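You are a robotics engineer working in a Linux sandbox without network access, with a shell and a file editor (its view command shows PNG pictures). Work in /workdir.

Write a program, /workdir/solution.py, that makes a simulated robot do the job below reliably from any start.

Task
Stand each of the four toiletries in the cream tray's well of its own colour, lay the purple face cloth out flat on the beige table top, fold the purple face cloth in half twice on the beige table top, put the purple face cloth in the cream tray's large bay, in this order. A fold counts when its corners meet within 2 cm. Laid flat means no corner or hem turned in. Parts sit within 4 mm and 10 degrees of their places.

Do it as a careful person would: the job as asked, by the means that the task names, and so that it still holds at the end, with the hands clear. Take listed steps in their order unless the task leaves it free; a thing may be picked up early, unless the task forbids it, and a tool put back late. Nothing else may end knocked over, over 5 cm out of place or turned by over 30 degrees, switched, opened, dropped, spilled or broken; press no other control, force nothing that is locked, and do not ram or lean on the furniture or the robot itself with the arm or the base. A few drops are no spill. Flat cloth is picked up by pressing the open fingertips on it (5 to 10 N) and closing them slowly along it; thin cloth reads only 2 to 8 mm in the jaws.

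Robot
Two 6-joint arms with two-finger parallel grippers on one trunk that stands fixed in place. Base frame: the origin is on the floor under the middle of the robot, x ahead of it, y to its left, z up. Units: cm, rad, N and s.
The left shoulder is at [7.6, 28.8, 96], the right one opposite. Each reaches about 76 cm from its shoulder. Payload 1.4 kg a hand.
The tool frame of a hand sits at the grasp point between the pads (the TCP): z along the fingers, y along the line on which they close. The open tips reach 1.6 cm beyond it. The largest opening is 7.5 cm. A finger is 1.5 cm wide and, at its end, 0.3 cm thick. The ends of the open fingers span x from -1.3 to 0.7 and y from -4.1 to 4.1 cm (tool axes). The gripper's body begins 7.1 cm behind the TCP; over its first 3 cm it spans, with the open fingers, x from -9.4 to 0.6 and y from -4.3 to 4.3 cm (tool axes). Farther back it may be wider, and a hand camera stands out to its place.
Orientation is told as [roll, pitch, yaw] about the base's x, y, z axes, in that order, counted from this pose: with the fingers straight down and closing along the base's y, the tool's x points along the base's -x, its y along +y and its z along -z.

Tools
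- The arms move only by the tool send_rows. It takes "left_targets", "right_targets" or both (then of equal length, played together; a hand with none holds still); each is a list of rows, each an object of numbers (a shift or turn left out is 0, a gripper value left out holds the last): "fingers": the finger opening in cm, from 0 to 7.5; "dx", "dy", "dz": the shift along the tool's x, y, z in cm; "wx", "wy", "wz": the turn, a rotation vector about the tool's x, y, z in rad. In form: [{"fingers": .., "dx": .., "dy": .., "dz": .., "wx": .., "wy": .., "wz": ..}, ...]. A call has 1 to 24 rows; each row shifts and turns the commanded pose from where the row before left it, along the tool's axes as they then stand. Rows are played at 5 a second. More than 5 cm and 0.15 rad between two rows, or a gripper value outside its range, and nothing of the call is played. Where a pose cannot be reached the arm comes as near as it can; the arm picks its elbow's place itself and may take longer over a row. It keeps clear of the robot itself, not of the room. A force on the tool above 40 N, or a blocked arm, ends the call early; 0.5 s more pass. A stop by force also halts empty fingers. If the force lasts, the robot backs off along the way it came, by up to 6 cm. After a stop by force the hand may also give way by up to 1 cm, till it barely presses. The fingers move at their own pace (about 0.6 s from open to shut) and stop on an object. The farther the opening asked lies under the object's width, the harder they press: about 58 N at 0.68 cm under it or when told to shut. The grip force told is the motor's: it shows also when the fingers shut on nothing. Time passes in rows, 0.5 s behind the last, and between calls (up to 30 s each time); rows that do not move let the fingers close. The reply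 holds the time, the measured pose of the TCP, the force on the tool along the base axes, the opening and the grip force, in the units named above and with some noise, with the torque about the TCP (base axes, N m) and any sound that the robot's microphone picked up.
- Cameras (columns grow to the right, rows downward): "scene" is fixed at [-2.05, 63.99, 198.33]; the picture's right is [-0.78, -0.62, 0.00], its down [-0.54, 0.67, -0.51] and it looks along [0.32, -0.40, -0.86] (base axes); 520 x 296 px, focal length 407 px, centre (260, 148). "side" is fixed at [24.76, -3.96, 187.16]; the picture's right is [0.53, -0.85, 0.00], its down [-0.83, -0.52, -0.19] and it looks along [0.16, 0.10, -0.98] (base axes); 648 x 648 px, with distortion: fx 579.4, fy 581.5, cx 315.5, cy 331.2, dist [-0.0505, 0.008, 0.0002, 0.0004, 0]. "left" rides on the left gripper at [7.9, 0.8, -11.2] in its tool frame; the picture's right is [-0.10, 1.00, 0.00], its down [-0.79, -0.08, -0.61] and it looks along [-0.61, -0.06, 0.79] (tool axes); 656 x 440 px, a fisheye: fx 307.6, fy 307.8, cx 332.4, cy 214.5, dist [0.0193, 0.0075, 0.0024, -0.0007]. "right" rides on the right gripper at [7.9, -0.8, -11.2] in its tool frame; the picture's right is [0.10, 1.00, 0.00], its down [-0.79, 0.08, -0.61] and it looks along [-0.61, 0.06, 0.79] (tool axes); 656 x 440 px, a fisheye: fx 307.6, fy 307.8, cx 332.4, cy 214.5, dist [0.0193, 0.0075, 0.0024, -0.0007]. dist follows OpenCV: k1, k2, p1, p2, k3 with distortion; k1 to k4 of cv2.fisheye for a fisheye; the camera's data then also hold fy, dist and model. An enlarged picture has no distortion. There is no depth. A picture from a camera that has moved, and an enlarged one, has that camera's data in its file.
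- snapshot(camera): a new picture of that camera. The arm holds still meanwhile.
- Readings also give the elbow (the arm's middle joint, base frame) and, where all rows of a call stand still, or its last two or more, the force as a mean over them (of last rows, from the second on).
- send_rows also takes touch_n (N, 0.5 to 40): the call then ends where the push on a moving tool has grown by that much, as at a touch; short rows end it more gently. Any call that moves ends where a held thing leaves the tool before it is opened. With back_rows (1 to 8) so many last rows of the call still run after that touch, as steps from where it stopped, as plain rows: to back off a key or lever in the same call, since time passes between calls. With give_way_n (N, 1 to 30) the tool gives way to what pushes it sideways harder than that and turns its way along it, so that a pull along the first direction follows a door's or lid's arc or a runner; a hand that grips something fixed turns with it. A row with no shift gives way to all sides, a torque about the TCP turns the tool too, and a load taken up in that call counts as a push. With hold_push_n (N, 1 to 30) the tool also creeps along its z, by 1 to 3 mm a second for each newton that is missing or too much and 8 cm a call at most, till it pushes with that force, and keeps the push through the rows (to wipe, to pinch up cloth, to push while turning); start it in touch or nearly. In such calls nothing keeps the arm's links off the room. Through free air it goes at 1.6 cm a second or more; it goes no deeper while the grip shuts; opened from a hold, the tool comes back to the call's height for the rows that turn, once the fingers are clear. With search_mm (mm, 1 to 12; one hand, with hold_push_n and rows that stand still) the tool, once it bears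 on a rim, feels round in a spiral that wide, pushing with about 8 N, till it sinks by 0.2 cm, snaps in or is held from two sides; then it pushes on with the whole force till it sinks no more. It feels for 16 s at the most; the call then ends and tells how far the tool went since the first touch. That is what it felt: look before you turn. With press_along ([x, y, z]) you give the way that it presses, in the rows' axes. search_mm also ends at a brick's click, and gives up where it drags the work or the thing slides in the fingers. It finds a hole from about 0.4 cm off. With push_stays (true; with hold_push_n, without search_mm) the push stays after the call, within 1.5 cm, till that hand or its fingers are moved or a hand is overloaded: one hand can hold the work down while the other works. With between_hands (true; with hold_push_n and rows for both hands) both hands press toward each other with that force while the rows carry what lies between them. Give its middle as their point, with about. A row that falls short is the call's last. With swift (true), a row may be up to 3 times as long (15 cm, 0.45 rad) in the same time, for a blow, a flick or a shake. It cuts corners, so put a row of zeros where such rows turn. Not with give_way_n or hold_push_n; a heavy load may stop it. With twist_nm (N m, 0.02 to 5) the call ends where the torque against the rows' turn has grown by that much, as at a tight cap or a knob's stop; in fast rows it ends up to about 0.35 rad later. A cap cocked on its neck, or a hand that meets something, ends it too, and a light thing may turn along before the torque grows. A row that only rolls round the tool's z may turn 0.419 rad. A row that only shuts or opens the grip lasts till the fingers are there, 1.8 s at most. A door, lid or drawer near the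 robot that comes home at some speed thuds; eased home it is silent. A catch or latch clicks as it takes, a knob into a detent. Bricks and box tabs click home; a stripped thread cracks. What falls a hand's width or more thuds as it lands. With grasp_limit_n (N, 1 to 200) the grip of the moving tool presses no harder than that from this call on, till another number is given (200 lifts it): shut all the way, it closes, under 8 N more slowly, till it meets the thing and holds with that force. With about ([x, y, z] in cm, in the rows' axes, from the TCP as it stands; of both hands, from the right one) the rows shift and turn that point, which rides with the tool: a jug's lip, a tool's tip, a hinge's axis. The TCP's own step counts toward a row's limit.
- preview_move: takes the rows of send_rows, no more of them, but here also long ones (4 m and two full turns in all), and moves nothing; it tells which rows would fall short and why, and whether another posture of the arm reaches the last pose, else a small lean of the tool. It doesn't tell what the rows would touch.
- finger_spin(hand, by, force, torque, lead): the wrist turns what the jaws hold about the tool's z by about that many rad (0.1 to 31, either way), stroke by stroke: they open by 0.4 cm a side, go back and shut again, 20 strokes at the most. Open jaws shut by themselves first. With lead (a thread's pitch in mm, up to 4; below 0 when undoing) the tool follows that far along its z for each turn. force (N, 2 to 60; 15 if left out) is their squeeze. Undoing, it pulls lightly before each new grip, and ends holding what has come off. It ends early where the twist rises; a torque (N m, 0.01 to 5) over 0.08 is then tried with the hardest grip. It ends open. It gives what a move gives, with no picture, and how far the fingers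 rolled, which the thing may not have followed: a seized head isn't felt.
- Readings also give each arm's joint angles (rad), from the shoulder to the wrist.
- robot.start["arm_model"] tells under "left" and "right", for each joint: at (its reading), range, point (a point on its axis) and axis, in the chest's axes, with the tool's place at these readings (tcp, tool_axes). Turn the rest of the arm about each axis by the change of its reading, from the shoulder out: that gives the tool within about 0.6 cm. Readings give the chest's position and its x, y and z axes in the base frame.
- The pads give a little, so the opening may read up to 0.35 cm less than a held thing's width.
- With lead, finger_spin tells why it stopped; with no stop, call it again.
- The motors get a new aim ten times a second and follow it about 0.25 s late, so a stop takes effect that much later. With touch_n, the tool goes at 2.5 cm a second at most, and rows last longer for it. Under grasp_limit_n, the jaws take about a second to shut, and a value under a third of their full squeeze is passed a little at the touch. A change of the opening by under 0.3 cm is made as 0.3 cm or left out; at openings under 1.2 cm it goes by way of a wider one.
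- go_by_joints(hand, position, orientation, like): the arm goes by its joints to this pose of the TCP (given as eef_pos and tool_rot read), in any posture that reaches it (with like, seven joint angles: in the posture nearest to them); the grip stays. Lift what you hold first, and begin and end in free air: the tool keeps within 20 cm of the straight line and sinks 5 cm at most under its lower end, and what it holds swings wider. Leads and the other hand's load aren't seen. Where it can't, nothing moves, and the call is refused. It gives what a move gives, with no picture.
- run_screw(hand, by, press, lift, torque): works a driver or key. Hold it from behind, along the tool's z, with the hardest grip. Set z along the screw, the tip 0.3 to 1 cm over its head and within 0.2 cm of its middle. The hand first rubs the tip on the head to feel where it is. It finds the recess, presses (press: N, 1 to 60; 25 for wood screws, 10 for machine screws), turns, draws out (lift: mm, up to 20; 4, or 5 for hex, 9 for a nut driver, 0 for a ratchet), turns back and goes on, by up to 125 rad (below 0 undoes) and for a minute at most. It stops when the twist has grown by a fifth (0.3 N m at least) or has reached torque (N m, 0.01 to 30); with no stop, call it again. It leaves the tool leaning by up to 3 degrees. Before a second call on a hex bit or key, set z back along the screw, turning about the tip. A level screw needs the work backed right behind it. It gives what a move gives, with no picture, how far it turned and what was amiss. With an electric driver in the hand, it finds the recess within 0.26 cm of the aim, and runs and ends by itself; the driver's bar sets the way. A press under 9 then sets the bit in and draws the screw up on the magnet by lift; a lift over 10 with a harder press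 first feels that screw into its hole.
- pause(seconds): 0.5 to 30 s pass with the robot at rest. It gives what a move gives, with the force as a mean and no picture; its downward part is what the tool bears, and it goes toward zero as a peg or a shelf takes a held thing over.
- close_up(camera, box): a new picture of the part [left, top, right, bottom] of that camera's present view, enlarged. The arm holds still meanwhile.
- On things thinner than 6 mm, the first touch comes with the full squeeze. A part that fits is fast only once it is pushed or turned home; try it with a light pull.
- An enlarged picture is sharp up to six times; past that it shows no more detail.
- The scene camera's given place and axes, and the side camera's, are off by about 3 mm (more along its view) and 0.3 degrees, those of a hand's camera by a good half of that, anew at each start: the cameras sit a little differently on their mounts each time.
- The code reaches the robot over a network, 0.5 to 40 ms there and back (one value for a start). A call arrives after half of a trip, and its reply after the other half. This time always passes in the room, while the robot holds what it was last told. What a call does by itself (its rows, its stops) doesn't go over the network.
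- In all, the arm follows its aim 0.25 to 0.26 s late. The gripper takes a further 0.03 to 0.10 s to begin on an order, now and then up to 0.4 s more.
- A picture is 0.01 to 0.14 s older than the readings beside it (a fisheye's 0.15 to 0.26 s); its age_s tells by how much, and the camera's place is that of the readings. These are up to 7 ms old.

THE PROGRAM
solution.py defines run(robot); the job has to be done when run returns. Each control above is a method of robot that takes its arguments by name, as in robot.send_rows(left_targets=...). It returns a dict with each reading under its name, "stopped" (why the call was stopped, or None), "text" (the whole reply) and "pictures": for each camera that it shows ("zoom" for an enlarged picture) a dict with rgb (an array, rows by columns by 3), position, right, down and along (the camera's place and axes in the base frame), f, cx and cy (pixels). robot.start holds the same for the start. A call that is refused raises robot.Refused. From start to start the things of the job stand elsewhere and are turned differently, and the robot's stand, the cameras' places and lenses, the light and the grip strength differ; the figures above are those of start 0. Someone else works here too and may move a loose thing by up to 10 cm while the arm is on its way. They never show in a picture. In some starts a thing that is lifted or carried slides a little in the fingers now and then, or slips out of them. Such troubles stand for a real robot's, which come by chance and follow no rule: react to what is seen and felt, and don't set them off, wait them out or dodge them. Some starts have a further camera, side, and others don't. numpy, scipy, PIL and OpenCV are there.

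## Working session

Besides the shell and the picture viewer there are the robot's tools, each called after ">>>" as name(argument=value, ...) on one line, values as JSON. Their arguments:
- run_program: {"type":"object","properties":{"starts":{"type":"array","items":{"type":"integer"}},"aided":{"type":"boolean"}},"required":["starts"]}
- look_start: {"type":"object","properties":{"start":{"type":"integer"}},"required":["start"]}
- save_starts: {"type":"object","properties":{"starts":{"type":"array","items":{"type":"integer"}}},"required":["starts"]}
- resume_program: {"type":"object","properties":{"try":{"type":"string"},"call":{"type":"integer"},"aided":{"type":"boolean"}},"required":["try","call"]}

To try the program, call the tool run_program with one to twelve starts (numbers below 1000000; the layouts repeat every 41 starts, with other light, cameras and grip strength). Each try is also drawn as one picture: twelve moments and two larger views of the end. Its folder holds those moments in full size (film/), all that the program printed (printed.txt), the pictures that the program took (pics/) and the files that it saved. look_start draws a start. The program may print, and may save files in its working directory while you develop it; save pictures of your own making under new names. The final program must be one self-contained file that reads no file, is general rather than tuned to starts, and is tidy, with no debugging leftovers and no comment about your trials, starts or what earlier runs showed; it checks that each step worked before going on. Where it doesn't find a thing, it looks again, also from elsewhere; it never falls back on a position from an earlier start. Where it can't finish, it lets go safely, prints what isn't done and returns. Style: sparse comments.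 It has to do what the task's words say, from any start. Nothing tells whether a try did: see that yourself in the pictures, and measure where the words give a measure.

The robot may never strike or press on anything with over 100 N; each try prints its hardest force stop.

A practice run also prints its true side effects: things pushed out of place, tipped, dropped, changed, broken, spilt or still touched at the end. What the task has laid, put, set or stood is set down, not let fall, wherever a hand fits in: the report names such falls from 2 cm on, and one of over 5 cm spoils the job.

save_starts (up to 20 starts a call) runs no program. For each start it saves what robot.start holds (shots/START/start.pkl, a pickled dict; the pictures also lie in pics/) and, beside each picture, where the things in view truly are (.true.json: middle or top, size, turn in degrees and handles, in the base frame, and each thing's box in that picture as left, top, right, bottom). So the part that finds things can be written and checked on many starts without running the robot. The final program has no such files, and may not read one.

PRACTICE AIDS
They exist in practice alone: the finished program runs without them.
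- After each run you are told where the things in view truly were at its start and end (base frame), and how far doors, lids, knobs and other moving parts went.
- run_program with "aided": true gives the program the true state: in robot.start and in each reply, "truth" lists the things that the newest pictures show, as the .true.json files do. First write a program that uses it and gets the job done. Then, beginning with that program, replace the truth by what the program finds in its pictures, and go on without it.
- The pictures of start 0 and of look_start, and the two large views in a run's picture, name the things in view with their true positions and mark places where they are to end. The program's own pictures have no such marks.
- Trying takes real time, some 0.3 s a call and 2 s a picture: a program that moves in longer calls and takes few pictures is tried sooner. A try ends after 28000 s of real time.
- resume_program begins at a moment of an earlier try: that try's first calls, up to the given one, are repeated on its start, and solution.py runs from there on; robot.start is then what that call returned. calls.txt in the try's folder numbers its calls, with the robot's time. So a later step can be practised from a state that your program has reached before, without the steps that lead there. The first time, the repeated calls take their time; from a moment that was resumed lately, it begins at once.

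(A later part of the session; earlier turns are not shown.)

```bash
cd /workdir && ls -la . src dev && cat mk.sh && wc -l src/*.py
```

```text
.:
total 172
drwxr-xr-x 11 agent agent   4096 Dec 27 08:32 .
drwxr-xr-x 22 root  root    4096 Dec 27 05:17 ..
drwxr-xr-x  2 agent agent   4096 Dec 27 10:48 __pycache__
drwxr-xr-x  2 agent agent   4096 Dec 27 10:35 dev
-rwxr-xr-x  1 agent agent    134 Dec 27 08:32 mk.sh
drwxr-xr-x  3 agent agent   4096 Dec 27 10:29 old
drwxr-xr-x  2 agent agent   4096 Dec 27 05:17 pics
drwxr-xr-x 50 agent agent   4096 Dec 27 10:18 runs
drwxr-xr-x 62 agent agent   4096 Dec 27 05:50 shots
-rw-r--r--  1 agent agent 117934 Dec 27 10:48 solution.py
drwxr-xr-x  2 agent agent   4096 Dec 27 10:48 src
drwxr-xr-x  3 agent agent   4096 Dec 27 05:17 start0
drwxr-xr-x  2 agent agent   4096 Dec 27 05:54 view

dev:
total 3400
drwxr-xr-x  2 agent agent    4096 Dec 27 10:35 .
drwxr-xr-x 11 agent agent    4096 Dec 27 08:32 ..
-rw-r--r--  1 agent agent    1733 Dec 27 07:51 bot.py
-rw-r--r--  1 agent agent    2000 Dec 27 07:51 cal.py
-rw-r--r--  1 agent agent 1025357 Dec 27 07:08 calib0.pkl
-rw-r--r--  1 agent agent    2080 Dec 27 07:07 calib0.py
-rw-r--r--  1 agent agent    1850 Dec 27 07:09 calib1.py
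-rw-r--r--  1 agent agent    1085 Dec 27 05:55 cam0.py
-rw-r--r--  1 agent agent    2602 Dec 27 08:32 fake.py
-rw-r--r--  1 agent agent    1819 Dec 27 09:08 fakecloth.py
-rw-r--r--  1 agent agent     897 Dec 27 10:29 finds.py
-rw-r--r--  1 agent agent 2214608 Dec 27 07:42 glob0.pkl
-rw-r--r--  1 agent agent    1364 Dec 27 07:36 glob0.py
-rw-r--r--  1 agent agent    2988 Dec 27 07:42 glob1.py
-rw-r--r--  1 agent agent    2661 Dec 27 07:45 glob2.py
-rw-r--r--  1 agent agent    3205 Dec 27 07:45 glob3.py
-rw-r--r--  1 agent agent     721 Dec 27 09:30 held.py
-rw-r--r--  1 agent agent    2078 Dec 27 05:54 kin0.py
-rwxr-xr-x  1 agent agent     177 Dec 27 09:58 last.sh
-rw-r--r--  1 agent agent   12910 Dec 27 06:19 layouts.pkl
-rw-r--r--  1 agent agent    2537 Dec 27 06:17 layouts.py
-rw-r--r--  1 agent agent    2971 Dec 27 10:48 lib.py
-rw-r--r--  1 agent agent     761 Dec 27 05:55 maps.py
-rw-r--r--  1 agent agent     731 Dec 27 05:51 mont.py
-rw-r--r--  1 agent agent    2075 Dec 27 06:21 place.py
-rw-r--r--  1 agent agent     939 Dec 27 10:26 plot.py
-rw-r--r--  1 agent agent    1429 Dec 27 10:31 post.py
-rw-r--r--  1 agent agent    1119 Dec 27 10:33 post2.py
-rw-r--r--  1 agent agent    1696 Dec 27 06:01 ringfit.py
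-rw-r--r--  1 agent agent     886 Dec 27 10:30 seefit.py
-rw-r--r--  1 agent agent    1091 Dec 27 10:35 shape.py
-rw-r--r--  1 agent agent     707 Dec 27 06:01 sheet.py
-rw-r--r--  1 agent agent    2912 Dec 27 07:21 sift0.py
-rw-r--r--  1 agent agent     952 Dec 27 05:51 summ.py
-rw-r--r--  1 agent agent     474 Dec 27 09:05 t.py
-rw-r--r--  1 agent agent    3850 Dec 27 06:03 trayfit.py
-rw-r--r--  1 agent agent   79379 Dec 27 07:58 views.pkl
-rw-r--r--  1 agent agent     474 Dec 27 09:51 zoom.py

src:
total 164
drwxr-xr-x  2 agent agent  4096 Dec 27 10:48 .
drwxr-xr-x 11 agent agent  4096 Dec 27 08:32 ..
-rw-r--r--  1 agent agent  5281 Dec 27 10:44 a_geo.py
-rw-r--r--  1 agent agent  6765 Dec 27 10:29 b_view.py
-rw-r--r--  1 agent agent 18381 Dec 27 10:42 c_world.py
-rw-r--r--  1 agent agent  6916 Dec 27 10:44 d_find.py
-rw-r--r--  1 agent agent  9185 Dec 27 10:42 e_arm.py
-rw-r--r--  1 agent agent  7920 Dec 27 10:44 f_bot.py
-rw-r--r--  1 agent agent 17052 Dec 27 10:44 g_toiletries.py
-rw-r--r--  1 agent agent  5251 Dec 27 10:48 h_outline.py
-rw-r--r--  1 agent agent 11509 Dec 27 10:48 i_hands.py
-rw-r--r--  1 agent agent  6788 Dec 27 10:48 j_cloth.py
-rw-r--r--  1 agent agent  7893 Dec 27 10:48 k_fold.py
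-rw-r--r--  1 agent agent  6937 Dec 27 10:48 l_job.py
-rw-r--r--  1 agent agent  7398 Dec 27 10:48 x_trace.py
-rw-r--r--  1 agent agent   748 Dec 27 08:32 y_bottles.py
-rw-r--r--  1 agent agent  1252 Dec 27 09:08 y_flat.py
-rw-r--r--  1 agent agent  6304 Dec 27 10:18 y_fold.py
-rw-r--r--  1 agent agent   658 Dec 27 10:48 y_full.py
#!/bin/bash
cd /workdir; cat src/[a-w]_*.py src/x_trace.py "$@" > solution.py; python3 -m py_compile solution.py && wc -l solution.py
   163 src/a_geo.py
   133 src/b_view.py
   356 src/c_world.py
   125 src/d_find.py
   181 src/e_arm.py
   157 src/f_bot.py
   330 src/g_toiletries.py
    97 src/h_outline.py
   206 src/i_hands.py
   110 src/j_cloth.py
   133 src/k_fold.py
   154 src/l_job.py
   127 src/x_trace.py
    24 src/y_bottles.py
    39 src/y_flat.py
   124 src/y_fold.py
    17 src/y_full.py
  2476 total
```

```bash
cd /workdir && cat src/a_geo.py src/b_view.py src/c_world.py
```

```text
"""Packs the shower kit: four toiletries into their wells, then the face cloth flat, folded twice and into the bay."""
import collections
import itertools
import math

import cv2
import numpy as np
from scipy import ndimage
from scipy.spatial.transform import Rotation

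TABLE_Z = 74.0
TABLE_SIZE = np.array([80.0, 122.0])
FLOOR_Z = 74.4
RIM_Z = 77.4
RING_Z = 76.15
KIT_HALF = np.array([14.5, 16.0])
BAY_X = -4.3
WELL_X = 10.0
RED_HALF = 8.0
LEAFLET_HALF = np.array([9.7, 21.0])
CLOTH_SIDE = 29.5
PLATE = (17.0, 47.0, 85.0)  # the robot's stand reaches this far ahead, aside and up

# colour: radius, height, place of its well across the cream tray
TOILETRIES = {'pink': (2.5, 5.0, -3.85), 'green': (1.4, 7.4, -11.55),
              'orange': (1.75, 9.9, 3.85), 'blue': (2.1, 10.9, 11.55)}

DOWN = np.diag([-1.0, 1.0, -1.0])
UP = np.array([0.0, 0.0, 1.0])
TIP = np.array([-0.3, 0.0, 1.6])
CAMERA = np.array([7.9, 0.0, -11.2])
rad = np.radians


def norm(v):
    return np.linalg.norm(v, axis=-1)


def unit(v):
    v = np.asarray(v, float)
    return v / (norm(v)[..., None] + 1e-12)


def wrap(angle, period=2 * np.pi):
    return (angle + period / 2) % period - period / 2


def bearing(v):
    return np.arctan2(v[..., 1], v[..., 0])


def toward(angle):
    return np.stack([np.cos(angle), np.sin(angle)], -1)


def left_of(v):
    return np.stack([-v[..., 1], v[..., 0]], -1)


def lifted(xy, z):
    xy = np.asarray(xy, float)[..., :2]
    return np.concatenate([xy, np.broadcast_to(z, xy.shape[:-1])[..., None]], -1)


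def placed(pose, xy):
    """Points of a frame (x, y, yaw) in the base frame."""
    xy, u = np.asarray(xy, float), toward(pose[2])
    return pose[:2] + xy[..., :1] * u + xy[..., 1:2] * left_of(u)


def within(pose, xy):
    d, u = np.asarray(xy, float)[..., :2] - pose[:2], toward(pose[2])
    return np.stack([d @ u, d @ left_of(u)], -1)


def box_distance(xy, half):
    d = np.abs(xy) - half
    return norm(np.maximum(d, 0)) + np.minimum(d.max(-1), 0)


def turn(vec):
    vec = np.asarray(vec, float)
    return Rotation.from_rotvec(vec.reshape(-1, 3)).as_matrix().reshape(vec.shape + (3,))


def rotvec(R):
    return Rotation.from_matrix(R.reshape(-1, 3, 3)).as_rotvec().reshape(R.shape[:-1])


def flipped(R):
    return np.swapaxes(R, -1, -2)


def apply(R, v):
    return (R @ np.asarray(v, float)[..., None])[..., 0]


def tool(yaw, lean=0.0, roll=0.0):
    """Fingers down, leaning by `lean` toward the heading `yaw` and by `roll` to its left."""
    yaw, lean, roll = (np.asarray(a, float)[..., None] for a in (yaw, lean, roll))
    return turn(yaw * UP) @ turn(lean * [0, -1, 0]) @ turn(roll * [1, 0, 0]) @ DOWN


def facing(R):
    return bearing(R[..., 1]) - np.pi / 2


def by_tip(tip, R):
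    return np.asarray(tip, float) - apply(R, TIP), R


def blend(a, b, t):
    t = np.asarray(t, float)[..., None]
    return a[0] + (b[0] - a[0]) * t, a[1] @ turn(rotvec(a[1].T @ b[1]) * t)


class Kinematics:
    JOINTS = [0, 1, 3, 4, 5, 6]

    def __init__(self, model, chest):
        j = self.JOINTS
        self.at, self.range = np.array(model['at'])[j], np.array(model['range'])[j]
        self.point = np.array(model['point'])[j] + chest
        self.axis = unit(np.array(model['axis'])[j])
        self.tcp = np.array(model['tcp']) + chest
        self.axes = Rotation.from_matrix(np.array(model['tool_axes']).T).as_matrix()
        self.base = self.point[0][:2]

    def forward(self, q):
        """Tool place and axes, and a point on each joint with its axis."""
        steps = turn((q - self.at)[..., None] * self.axis)
        R, t = np.broadcast_to(np.eye(3), q.shape[:-1] + (3, 3)), np.zeros(q.shape[:-1] + (3,))
        points, axes = [], []
        for j, (p, a) in enumerate(zip(self.point, self.axis)):
            points.append(R @ p + t)
            axes.append(R @ a)
            R = R @ steps[..., j, :, :]
            t = points[-1] - R @ p
        return R @ self.tcp + t, R @ self.axes, np.stack(points, -2), np.stack(axes, -2)

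    def inverse(self, p, R):
        """Joint angles, and their least distance to a limit (negative where the pose is out of reach)."""
        p, R = np.broadcast_arrays(np.asarray(p, float)[..., None], R)
        p = p[..., 0]
        heading = bearing(p[..., :2] - 4 * R[..., :2, 0] - 14 * R[..., :2, 2] - self.base)
        q = np.tile(self.at, heading.shape + (1,))
        q[..., 0] = heading * self.axis[0, 2]
        q[..., 1:4] = 0.7, 1.5, 0.7
        q[..., 5] = wrap(bearing(R[..., 1]) - np.pi / 2 - heading) * self.axis[5, 2]
        q, error = self.refine(p, R, q, 16)
        margin = np.minimum(q - self.range[:, 0], self.range[:, 1] - q).min(-1)
        return q, np.where(error < 0.05, margin, -1.0)

    def refine(self, p, R, q, rounds):
        for _ in range(rounds):
            pp, RR, points, axes = self.forward(q)
            e = np.concatenate([p - pp, 20 * rotvec(R @ flipped(RR))], -1)
            if np.abs(e).max() < 0.02:
                break
            Jt = np.concatenate([np.cross(axes, pp[..., None, :] - points), 20 * axes], -1)
            dq = np.linalg.solve(Jt @ flipped(Jt) + 0.3 * np.eye(6), Jt @ e[..., None])[..., 0]
            q = q + dq * np.minimum(1, 0.5 / (np.abs(dq).max(-1, keepdims=True) + 1e-9))
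        return q, np.abs(e).max(-1)


def blur(image, sigma):
    return cv2.GaussianBlur(image.astype(np.float32), (0, 0), sigma)


def sample(image, uv):
    """Values at pixel places; NaN outside the picture."""
    uv = np.asarray(uv)
    flat = (np.atleast_2d(uv.reshape(-1, 2) if uv.ndim < 3 else uv.reshape(-1, uv.shape[-2], 2)) - 0.5).astype(np.float32)
    flat = flat if flat.ndim == 3 else flat[None]
    values = cv2.remap(image.astype(np.float32, copy=False), flat[..., 0], flat[..., 1], cv2.INTER_LINEAR,
                       borderMode=cv2.BORDER_CONSTANT, borderValue=[float('nan')] * 4)
    return values.reshape(uv.shape[:-1] + image.shape[2:])


def grown(mask, pixels):
    disc = cv2.getStructuringElement(cv2.MORPH_ELLIPSE, (2 * abs(pixels) + 1,) * 2)
    return (cv2.dilate if pixels > 0 else cv2.erode)(mask.astype(np.uint8), disc) > 0


def blobs(mask, least):
    labels, count = ndimage.label(mask)
    sizes = np.bincount(labels.ravel(), minlength=count + 1)
    return [labels == k for k in np.argsort(-sizes) if k and sizes[k] >= least]


class View:
    """A picture of a hand's fisheye, with its colours balanced on the table top."""
    HUES = {'red': (345, 12, 0.42), 'orange': (12, 42, 0.42), 'green': (115, 175, 0.3), 'blue': (205, 236, 0.48),
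            'purple': (243, 285, 0.25), 'pink': (300, 345, 0.22)}

    def __init__(self, picture, tint=None):
        self.raw = picture['rgb']
        self.focal = np.array([picture['f'], picture['fy']])
        self.centre = np.array([picture['cx'], picture['cy']])
        self.dist = picture['dist']
        self.origin = self.read_origin = np.array(picture['position'], float)
        self.axes = self.read_axes = np.array([picture[k] for k in ('right', 'down', 'along')], float).T
        self.balance(tint)
        outline = np.array([[90, 440], [100, 290], [235, 135], [430, 135], [565, 290], [575, 440]], np.int32)
        self.by_fingers = cv2.fillPoly(np.zeros(self.grey.shape, np.uint8), [outline], 1) > 0
        self.gripper = grown(self.by_fingers & (self.value < 85) & (self.saturation < 0.45), 3)
        self.hidden = self.gripper.copy()

    def balance(self, tint):
        smooth = blur(self.raw, 0.7)
        grid = np.stack(np.meshgrid(np.arange(27.0, 60), np.arange(-15.0, 70)), -1)
        v = sample(smooth, self.project(lifted(grid, TABLE_Z))).reshape(-1, 3)
        v = v[v[:, 1] > 80]
        v = v[(v[:, 1] > 1.04 * v[:, 2]) & (v[:, 1] > 0.75 * v[:, 0]) & (v[:, 1] < 1.1 * v[:, 0])]
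        level = np.median(v[:, 1]) if len(v) > 50 else 180.0
        if tint is None:
            v = v[v.max(1) < 235]
            tint = np.median(v / v[:, 1:2], 0)
        self.tint = tint
        self.rgb = (smooth * (160 / (level * tint))).astype(np.float32)
        self.grey = self.rgb.mean(2)
        soft = blur(self.rgb, 0.9)
        self.hue, self.saturation, self.value = cv2.split(cv2.cvtColor(soft, cv2.COLOR_RGB2HSV))
        self.burnt = smooth.max(2) > 228
        self.coolness = (soft[..., 2] - soft[..., :2].mean(2)) / (self.value + 1)
        self.plain = (self.saturation < 0.25) & (self.value > 75)
        self.table = self.plain & (self.coolness > -0.16) & (self.coolness < np.where(self.burnt, 0.12, 0.055))
        self.paper = self.plain & (self.value > 110) & np.where(self.burnt, smooth.min(2) > 0.93 * smooth.max(2), self.coolness > 0.06)

    def covered(self, points):
        hull = cv2.convexHull(self.project(points).astype(np.int32))
        return cv2.fillConvexPoly(np.zeros(self.grey.shape, np.uint8), hull, 1) > 0

    def behind(self, centres, radii):
        """The pixels that these balls cover."""
        mask, offset = np.zeros(self.grey.shape, np.uint8), centres - self.origin
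        for uv, size, facing in zip(self.project(centres), radii / norm(offset), unit(offset) @ self.axes[:, 2]):
            if facing > 0.2:
                cv2.circle(mask, tuple(uv.astype(int).tolist()), int(1.15 * size * self.focal[0]) + 4, 1, -1)
        return mask > 0

    def colour(self, name):
        low, high, least = self.HUES[name]
        return ((self.hue - low) % 360 < (high - low) % 360) & (self.saturation > least) & (self.value > 35)

    def project(self, points):
        d = (np.asarray(points, float) - self.origin) @ self.axes
        r = norm(d[..., :2]) + 1e-9
        t = np.arctan2(r, d[..., 2])
        return self.centre + self.focal * d[..., :2] * (t * self.bend(np.minimum(t, 1.5)) / r)[..., None]

    def bend(self, t):
        return 1 + t * t * np.polyval(self.dist[::-1], t * t)

    def local_rays(self, uv):
        a = (np.asarray(uv, float) - self.centre) / self.focal
        r = norm(a) + 1e-9
        t = r
        for _ in range(6):
            t = r / self.bend(t)
        return np.concatenate([a * (np.sin(t) / r)[..., None], np.cos(t)[..., None]], -1)

    def rays(self, uv):
        return self.local_rays(uv) @ self.axes.T

    def on_plane(self, uv, z):
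        d = self.rays(uv)
        return self.origin[:2] + d[..., :2] * ((z - self.origin[2]) / np.minimum(d[..., 2], -0.02))[..., None]

    def at(self, image, points):
        return sample(image, self.project(points))

    def zoom(self, points):
        """How many pixels count as one at these points: more where they are very near."""
        return np.clip(18 / norm(points - self.origin), 1, 3)

    def edges(self, image, points, outward, reach, least, ridge=0.0):
        """Looks within `reach` pixels of each point, along `outward`, for the steepest fall of the image,
        or for a bright line `ridge` cm wide. Gives the pixels and which of them were found."""
        uv, zoom = self.project(points), self.zoom(points)
        along = (self.project(points + 0.01 * outward) - uv) / 0.01
        way, steps = unit(along) * zoom[:, None], np.arange(-reach - 9, reach + 9.1, 0.5)
        profile = sample(image, uv[:, None] + way[:, None] * steps[:, None])
        seen = np.isfinite(profile).all(1)
        profile = np.nan_to_num(profile)
        if ridge:
            index = np.arange(len(steps))
            side = np.clip(np.round(2 * ridge * norm(along) / zoom), 4, 16).astype(int)[:, None]
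            a, b = (profile - np.take_along_axis(profile, np.clip(index + s * side, 0, index[-1]), 1) for s in (1, -1))
            response = ndimage.gaussian_filter1d(np.minimum(a, b) / 2 + (a + b) / 4, 1.5, axis=1)
        else:
            response = -ndimage.gaussian_filter1d(profile, 1.5, axis=1, order=1) * 2
        best = np.where(np.abs(steps) <= reach, response, -1e9).argmax(1)
        a, b, c = (response[np.arange(len(best)), best + k] for k in (-1, 0, 1))
        shift = steps[best] + 0.25 * np.clip((a - c) / np.minimum(a - 2 * b + c, -1e-9), -1, 1)
        return uv + way * shift[:, None], seen & (b > least) & (b >= np.maximum(a, c))


def sides(half, count, inset):
    """Points along the four sides of a rectangle, with their outward directions."""
    points, outward = [], []
    for axis, sign in itertools.product((0, 1), (-1, 1)):
        side = np.zeros((count, 2))
        side[:, axis] = sign * half[axis]
        side[:, 1 - axis] = np.linspace(-1, 1, count) * (half[1 - axis] - inset)
        points.append(side)
        outward.append(np.tile(np.eye(2)[axis] * sign, (count, 1)))
    return np.concatenate(points), np.concatenate(outward)


def circle(count):
    return toward(np.linspace(0, 2 * np.pi, count, endpoint=False))


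def kit_rim(count):
    points, outward = sides(KIT_HALF - 0.12, count, 1.5)
    return np.r_[points, points[:count] * [0, 1] + [5.75, 0]], np.r_[outward, outward[:count]]


def well(colour):
    return np.array([WELL_X, TOILETRIES[colour][2]])


def across(axis):
    u = unit(np.cross(axis, [1.0, 0, 0] if abs(axis[0]) < 0.7 else [0, 1.0, 0]))
    return np.array([u, np.cross(axis, u)])


def cylinder(colour, foot, axis, margin):
    r, h, _ = TOILETRIES[colour]
    ring = foot + circle(12) @ across(axis) * (r + margin)
    return np.concatenate([ring + axis * s for s in (-margin, h / 2, h + margin)])


def strength(view, colour):
    weights = {'green': (-0.7, 1, -0.3), 'pink': (0.3, -1, 0.7), 'orange': (0, 1, -1), 'blue': (-1, 0, 1),
               'red': (1, -1, 0), 'purple': (0, -1, 1)}
    return view.rgb @ np.array(weights[colour], np.float32)


def best_pose(layers, corner, yaws):
    """Where a flat pattern scores highest. Layers: (map at 1 cm a cell from `corner`, points in the thing's frame)."""
    best, pad = (-1e9, None), 26
    layers = [(np.pad(m, pad), points) for m, points in layers]
    rows, cols = np.array(layers[0][0].shape) - 2 * pad
    for yaw in yaws:
        total = np.zeros((rows, cols), np.float32)
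        for m, points in layers:
            for i, j in np.round(placed(np.array([pad, pad, yaw]), points)).astype(int):
                total += m[i:i + rows, j:j + cols] / len(points)
        i, j = np.unravel_index(total.argmax(), total.shape)
        if total[i, j] > best[0]:
            best = total[i, j], np.array([corner[0] + i, corner[1] + j, yaw])
    return best


class World:
    """A Kalman estimate of each arm's joint offsets and camera mount, and of the places of table and trays."""
    SLOT = {'left': 0, 'right': 12, 'table': 24, 'kit': 27, 'red': 30}
    SIZE = 33
    SLACK = np.array([0.006, 0.004, 0.004, 0.004, 0.006, 0.005])

    def __init__(self):
        arm = [0.008, 0.008, 0.008, 0.04, 0.035, 0.05] + [0.003] * 3 + [0.18] * 3
        self.cov = np.diag(np.square(arm + arm + [12, 25, 0.002] + [1.0] * 6))
        self.x = np.zeros(self.SIZE)
        self.x[24:26] = 60, 25
        self.known, self.filled = set(), set()
        self.loose = {}
        self.cells = np.stack(np.mgrid[20:100, -60:110], -1) + 0.5
        self.free, self.taken = np.zeros((2,) + self.cells.shape[:2])
< truncated lines 372-383 >
...ubt))
        self.known.add(name)

    def seat(self, colour):
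        return lifted(placed(self.pose('kit'), well(colour)), FLOOR_Z)

    def toiletries(self):
        """Foot and axis of each toiletry that is known and in no hand."""
        return {**self.loose, **{colour: (self.seat(colour), UP) for colour in self.filled}}

    def on_table(self, xy):
        return -box_distance(within(self.pose('table'), xy), TABLE_SIZE / 2)

    def ground(self, xy):
        trays = [(self.pose(n), half) for n, half in (('kit', KIT_HALF), ('red', RED_HALF)) if n in self.known]
        return FLOOR_Z if any(box_distance(within(pose, xy), half) < 0 for pose, half in trays) else TABLE_Z

    def digest(self, arm, view):
        """Corrects the view's place from the edges that it shows, and learns from them."""
        fit = Fit(self, arm, view)
        for colour, foot, axis in [(c, *at) for c, at in self.toiletries().items()] + ([arm.load()] if arm.held else []):
            view.hidden |= view.covered(cylinder(colour, foot, axis, 0.3))
        fit.find_table()
        for name in ('kit', 'red'):
            if name not in self.known or fit.misses(name):
                pose = self.search(view, name)
                if pose is not None:
                    self.put(name, pose)
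                    fit = Fit(self, arm, view)
                    fit.find_table()
        for reach in (12, 6, 3):
            fit.solve(fit.lines + fit.tray_edges('kit', reach) + fit.tray_edges('red', reach), reach / 4)
        n = self.SIZE
        self.x, self.cov, arm.slack = fit.x[:n], fit.cov[:n, :n], fit.x[n:]
        view.fit = fit
        view.confirms = {name for name in self.known if fit.agreement(name) > 0.5}
        self.map(view)
        return view

    def map(self, view):
        """Gathers where the table top is bare and where white paper stands on it, to place the leaflet."""
        at = lifted(self.cells, TABLE_Z)
        sharp = (norm(self.cells - view.origin[:2]) < 2.2 * (view.origin[2] - TABLE_Z)) & (self.on_table(self.cells) > 2)
        self.free += sharp & (view.at(view.table & ~view.paper, at) > 0.9)
        if 'kit' in self.known:
            for z in (TABLE_Z, RIM_Z + 0.5):
                through = view.origin[:2] + (self.cells - view.origin[:2]) * (view.origin[2] - z) / (view.origin[2] - TABLE_Z)
                sharp &= box_distance(within(self.pose('kit'), through), KIT_HALF) > 1
            self.taken += sharp & (view.at(view.paper & ~view.hidden, at) > 0.9)
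        votes = (self.taken - self.free) / (self.taken + self.free + 0.3)
        foot = np.stack([np.zeros(21), np.linspace(-1, 1, 21) * (LEAFLET_HALF[1] - 1)], -1)
        ends = np.array([[2, 1], [2, -1]]) * [1, LEAFLET_HALF[1] + 2]
        score, pose = best_pose([(votes, np.r_[foot + [1, 0], foot + [2, 0]]), (-votes, foot - [1, 0]), (-0.1 * votes, ends)],
                                self.cells[0, 0], rad(np.arange(-45, 46, 3)))
        self.score2 = score
        if score > 0.7:
            self.leaflet = np.r_[placed(pose, [LEAFLET_HALF[0] - 0.8, 0]), pose[2]]

    def from_leaflet(self, xy, z=TABLE_Z):
        """Distance to the leaflet, which leans back from its foot."""
        if self.leaflet is None:
            return np.full(np.shape(xy)[:-1], 99.0)
        local = within(self.leaflet, xy)
        ahead = 0.9 * (0.48 * (z - TABLE_Z) - LEAFLET_HALF[0] - local[..., 0])
        return np.maximum(np.maximum(ahead, z - TABLE_Z - 27), np.abs(local[..., 1]) - LEAFLET_HALF[1] - 1)

    def clearance(self, points, ignore=()):
        """Distance from each point to the nearest thing above the table top."""
        xy, z = points[..., :2], points[..., 2]

        def prism(aside, top):
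            return norm(np.maximum(np.stack([aside, z - top], -1), 0)) + np.minimum(np.maximum(aside, z - top), 0)

        gaps = [prism(xy[..., 0] - PLATE[0], PLATE[2]), self.from_leaflet(xy, z)]
        beside = within(self.pose('table'), xy) + TABLE_SIZE / 2
        gaps += [prism(np.maximum(beside[..., 1] + 5, 8 - beside[..., 0]), 88), prism(np.maximum(beside[..., 1] + 11, 17.5 - beside[..., 0]), 114)]
        if 'kit' in self.known:
            local = within(self.pose('kit'), xy)
            walls = np.minimum(np.abs(box_distance(local, KIT_HALF - 0.15)), box_distance(local - [5.75, 0], [0, KIT_HALF[1]]))
            gaps.append(prism(walls - 0.15, RIM_Z))
        if 'red' in self.known and 'red' not in ignore:
            gaps.append(prism(box_distance(within(self.pose('red'), xy), RED_HALF), 75.2))
        for colour, (foot, axis) in self.toiletries().items():
            if colour not in ignore:
                (r, h, _), along = TOILETRIES[colour], (points - foot) @ axis
                gaps.append(box_distance(np.stack([norm(points - foot - along[..., None] * axis), along - h / 2], -1), [r, h / 2]))
        return np.min(gaps, 0)

    def search(self, view, name):
        corner = self.pose('table')[:2] - TABLE_SIZE / 2
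        grid = corner + np.stack(np.mgrid[0:66:0.25, 0:121:0.25], -1)
        near = (norm(grid - view.origin[:2]) < 42)

        def flat(image, z):
            return np.nan_to_num(view.at(image, lifted(grid, z))) * near

        def coarse(m, sigma=2.0):
            return blur(m, sigma)[::4, ::4]

        if name == 'red':
            red, table = (coarse(flat(m, 75.0)) for m in (view.colour('red'), view.table))
            score, pose = best_pose([(red - table, sides([7.0, 7.0], 12, 0)[0]), (table - 2 * red, sides([9.2, 9.2], 12, 0)[0])],
                                    corner, rad(np.arange(-45, 45, 3)))
            return pose if score > 0.95 else None
        light = flat(np.log(view.grey + 5), RIM_Z)
        ridge = np.clip((light - cv2.morphologyEx(light, cv2.MORPH_OPEN, np.ones((5, 5)))) / 0.12, 0, 1)
        ridge = coarse(ridge * grown(flat(view.plain, RIM_Z) > 0.9, -1))
        layers = [(6 * np.minimum(ridge - blur(ridge, 2.0), 0.2), kit_rim(20)[0])]
        for colour in sorted(set(TOILETRIES) - self.filled):
            layers.append((coarse(flat(view.colour(colour), 75.7)), well(colour) + circle(12) * (TOILETRIES[colour][0] + 0.3)))
        score, pose = best_pose(layers, corner, rad(np.arange(0, 360, 3)))
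        self.score = score
        return pose if score > 0.4 + 0.2 * (len(layers) - 1) else None


class Fit:
    """One view's part in the estimate: the state of the world with this view's joint slack appended."""

    def __init__(self, world, arm, view):
        self.world, self.arm, self.view = world, arm, view
        n = world.SIZE
        self.prior = np.r_[world.x, np.zeros(6)]
        self.cov = np.diag(np.r_[np.zeros(n), world.SLACK ** 2])
        self.cov[:n, :n] = world.cov
        for name in ('kit', 'red'):
            k = world.SLOT[name] + np.arange(3)
            self.cov[k, k] += np.square([0.05, 0.05, 0.002])
        self.information = np.linalg.inv(self.cov)
        self.lines = []
        self.set(self.prior)

    def set(self, x):
        arm, view, k = self.arm, self.view, self.world.SLOT[self.arm.name]
        self.x = x
        p, R = arm.corrected(x[k:k + 6], x[-6:])
        view.origin = p + R @ (arm.read_R.T @ (view.read_origin - arm.read_p) + x[k + 9:k + 12])
        view.axes = R @ turn(x[k + 6:k + 9]) @ arm.read_R.T @ view.read_axes
        _, _, points, axes = arm.kin.forward(arm.read_q + x[k:k + 6] + x[-6:])
        self.motion = np.zeros((6, len(x)))
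        self.motion[:, k:k + 6] = self.motion[:, -6:] = np.c_[axes, np.cross(axes, view.origin - points)].T
        self.motion[3:, k:k + 6] -= arm.zeroing
        self.motion[:3, k + 6:k + 9] = self.motion[3:, k + 9:k + 12] = R

    def misfit(self, name, points, outward, rays):
        """Angles between rays and the edges they should lie on, and their change with the state."""
        pose, view = self.world.pose(name, self.x), self.view
        at = lifted(placed(pose, points), points[:, 2])
        along = lifted(left_of(placed(pose, outward) - pose[:2]), 0)
        d = rays @ view.axes.T
        normal = unit(np.cross(at - view.origin, along))
        if name == 'table':
            at = view.origin + d * ((TABLE_Z - view.origin[2]) / np.minimum(d[:, 2], -0.1))[:, None]
        push = normal / norm(at - view.origin)[:, None]
        J = np.c_[np.cross(d, normal), push] @ self.motion
        J[:, self.world.SLOT[name]:][:, :3] = -np.c_[push[:, :2], (push[:, :2] * left_of(at[:, :2] - pose[:2])).sum(1)]
        pixels = view.focal[0] / view.zoom(at)
        return (normal * d).sum(1) * pixels, J * pixels[:, None]

    def solve(self, groups, scale):
        groups = [g for g in groups if len(g[1])]
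        for _ in range(5 if groups else 0):
            H, g = self.information.copy(), self.information @ (self.prior - self.x)
            for group in groups:
                r, J = self.misfit(*group)
                weight = 1 / (1 + (r / scale) ** 2) / 1.3 ** 2
                H += J.T @ (J * weight[:, None])
                g -= J.T @ (r * weight)
            self.cov = np.linalg.inv(H)
            self.set(self.x + self.cov @ g)

    def find_table(self):
        """Takes for each side of the table the best straight run of edge with no table top beyond it."""
        view = self.view
        grey = np.clip(view.grey, 0, 255).astype(np.uint8)
        v, u = np.nonzero(cv2.Canny(grey, 30, 60, L2gradient=True))
        fall = -unit(np.stack([cv2.Sobel(blur(view.grey, 1), cv2.CV_32F, *d)[v, u] for d in ((1, 0), (0, 1))], -1))
        uv = np.c_[u, v] + 0.5
        top = blobs(grown(view.table, -2) & (view.value > 100), 400)
        top = grown(sum(top[:3], np.zeros(grey.shape)) > 0, 2)
        dimmed = sample(view.grey, uv + 4 * fall) / sample(view.grey, uv - 4 * fall)
        keep = (sample(top, uv - 4 * fall) > 0.9) & (dimmed < np.where(sample(view.coolness, uv + 4 * fall) > 0.02, 0.85, 0.35))
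        keep &= (view.rays(uv)[:, 2] < -0.33) & (sample(view.hidden, uv + 3 * fall) < 0.1)
        uv, fall = uv[keep], fall[keep]
        if len(uv) < 30:
            return
        xy = view.on_plane(uv, TABLE_Z)
        tangent = unit(view.on_plane(uv + left_of(fall), TABLE_Z) - xy)
        facing = left_of(tangent) * np.sign(((view.on_plane(uv + fall, TABLE_Z) - xy) * left_of(tangent)).sum(1))[:, None]
        rays, rng = view.local_rays(uv), np.random.default_rng(0)
        found = []
        for outward in np.r_[np.eye(2), -np.eye(2)]:
            point = outward * TABLE_SIZE / 2
            points, outwards = np.tile([*point, TABLE_Z], (len(uv), 1)), np.tile(outward, (len(uv), 1))
            r, J = self.misfit('table', points, outwards, rays)
            spread = np.sqrt(((J @ self.cov) * J).sum(1))
            by_stand = (outward[0] < 0) & ((view.origin[0] < PLATE[0] + 6) | (xy[:, 0] < PLATE[0] + 1.5))
            k = np.nonzero((facing @ outward > 0.9) & (np.abs(r) < 3 * spread + 2) & ~by_stand)[0]
            if len(k) < 40:
                continue
            normals = unit(np.cross(*rays[rng.choice(k, (2, 200))]))
            support = np.abs(normals @ rays[k].T) * view.focal[0] < 1.0
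            along = np.abs(unit(np.cross(normals @ view.axes.T, UP))[:, :2] @ outward) < 0.2
            k = k[support[(support.sum(1) * along).argmax()]]
            if len(k) < 40 or not along.any():
                continue
            centre = xy[k].mean(0)
            across = np.linalg.svd(xy[k] - centre)[2][1]
            beyond = xy[k] + 5 * across * np.sign(across @ outward)
            behind = np.nan_to_num(view.at(top, lifted(beyond, TABLE_Z))).mean()
            coloured = np.nan_to_num(sample(view.colour('red') | view.colour('purple'), uv[k] + 4 * fall[k])).mean()
            if behind < 0.3 and coloured < 0.3:
                k = k[np.argsort(xy[k] @ left_of(outward))][::max(3, len(k) // 40)]
                at = lifted(xy[k], TABLE_Z)
                exact, ok = view.edges(view.grey, at, lifted(np.tile(outward, (len(k), 1)), 0), 2, 3)
                found.append(('table', points[k][ok], outwards[k][ok], view.local_rays(exact[ok])))
        for line in sorted(found, key=lambda g: -len(g[1])):
            r, J = self.misfit(*line)
            if len(r) >= 10 and r @ np.linalg.solve(J @ self.cov @ J.T + np.eye(len(r)), r) < len(r) + 25:
                self.lines.append(line)
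                self.solve(self.lines, 100.0)

    def tray_model(self, name):
        """Edges to look for: (image, points, outward, least response, width if it is a line)."""
        view = self.view
        eye = within(self.world.pose(name, self.x), view.origin)
        if name == 'red':
            points, outward = sides([RED_HALF, RED_HALF], 14, 1.5)
            z = np.where(((eye - points) * outward).sum(1) > 0, TABLE_Z, 75.2)
            return [(strength(view, 'red'), lifted(points, z), outward, 12, 0)]
        points, outward = kit_rim(20)
        model = [(np.log(view.grey + 5), lifted(points, RIM_Z), outward, 0.03, 0.32)]
        for colour in sorted(set(TOILETRIES) - self.world.filled):
            r, out = TOILETRIES[colour][0], circle(24)
            far = (((well(colour) + out * r - eye) * out).sum(1) > 0)[:, None]
            points = well(colour) + out * (r + np.where(far, 0.52, 0.14))
            image = view.rgb @ np.array([1, 0, -1], np.float32) if colour == 'orange' else strength(view, colour)
            model.append((image, lifted(points, RING_Z), np.where(far, out, -out), 6, 0))
        return model

    def tray_edges(self, name, reach):
        view, pose, groups = self.view, self.world.pose(name, self.x), []
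        self.expected = 0
        for image, points, outward, least, ridge in self.tray_model(name) if name in self.world.known else []:
            at = lifted(placed(pose, points), points[:, 2])
            direction = lifted(placed(pose, outward) - pose[:2], 0)
            uv, ok = view.edges(image, at, direction, reach, least, ridge)
            clear = (norm(at - view.origin) < 55) & (view.at(view.hidden, at) < 0.1)
            if ridge:
                clear &= view.at(grown(view.plain, -3), at) > 0.9
            elif name == 'red':
                clear &= view.at(view.table, at + direction) > 0.9
            ok &= clear
            self.expected += clear.sum()
            groups.append((name, points[ok], outward[ok], view.local_rays(uv[ok])))
        return groups

    def agreement(self, name):
        """The share of a tray's edges in plain view that lie where they should."""
        good = sum((np.abs(self.misfit(*g)[0]) < 1.5).sum() for g in self.tray_edges(name, 3) if len(g[1]))
        return good / max(self.expected, 25)

    def misses(self, name):
        """Whether the tray's place is in view but the tray is not there."""
        before, cov = self.x, self.cov
        for reach in (12, 5):
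            self.solve(self.lines + self.tray_edges(name, reach), reach / 4)
        missing = self.agreement(name) < 0.45 and self.expected > 25
        self.cov = cov
        self.set(before)
        return missing
```

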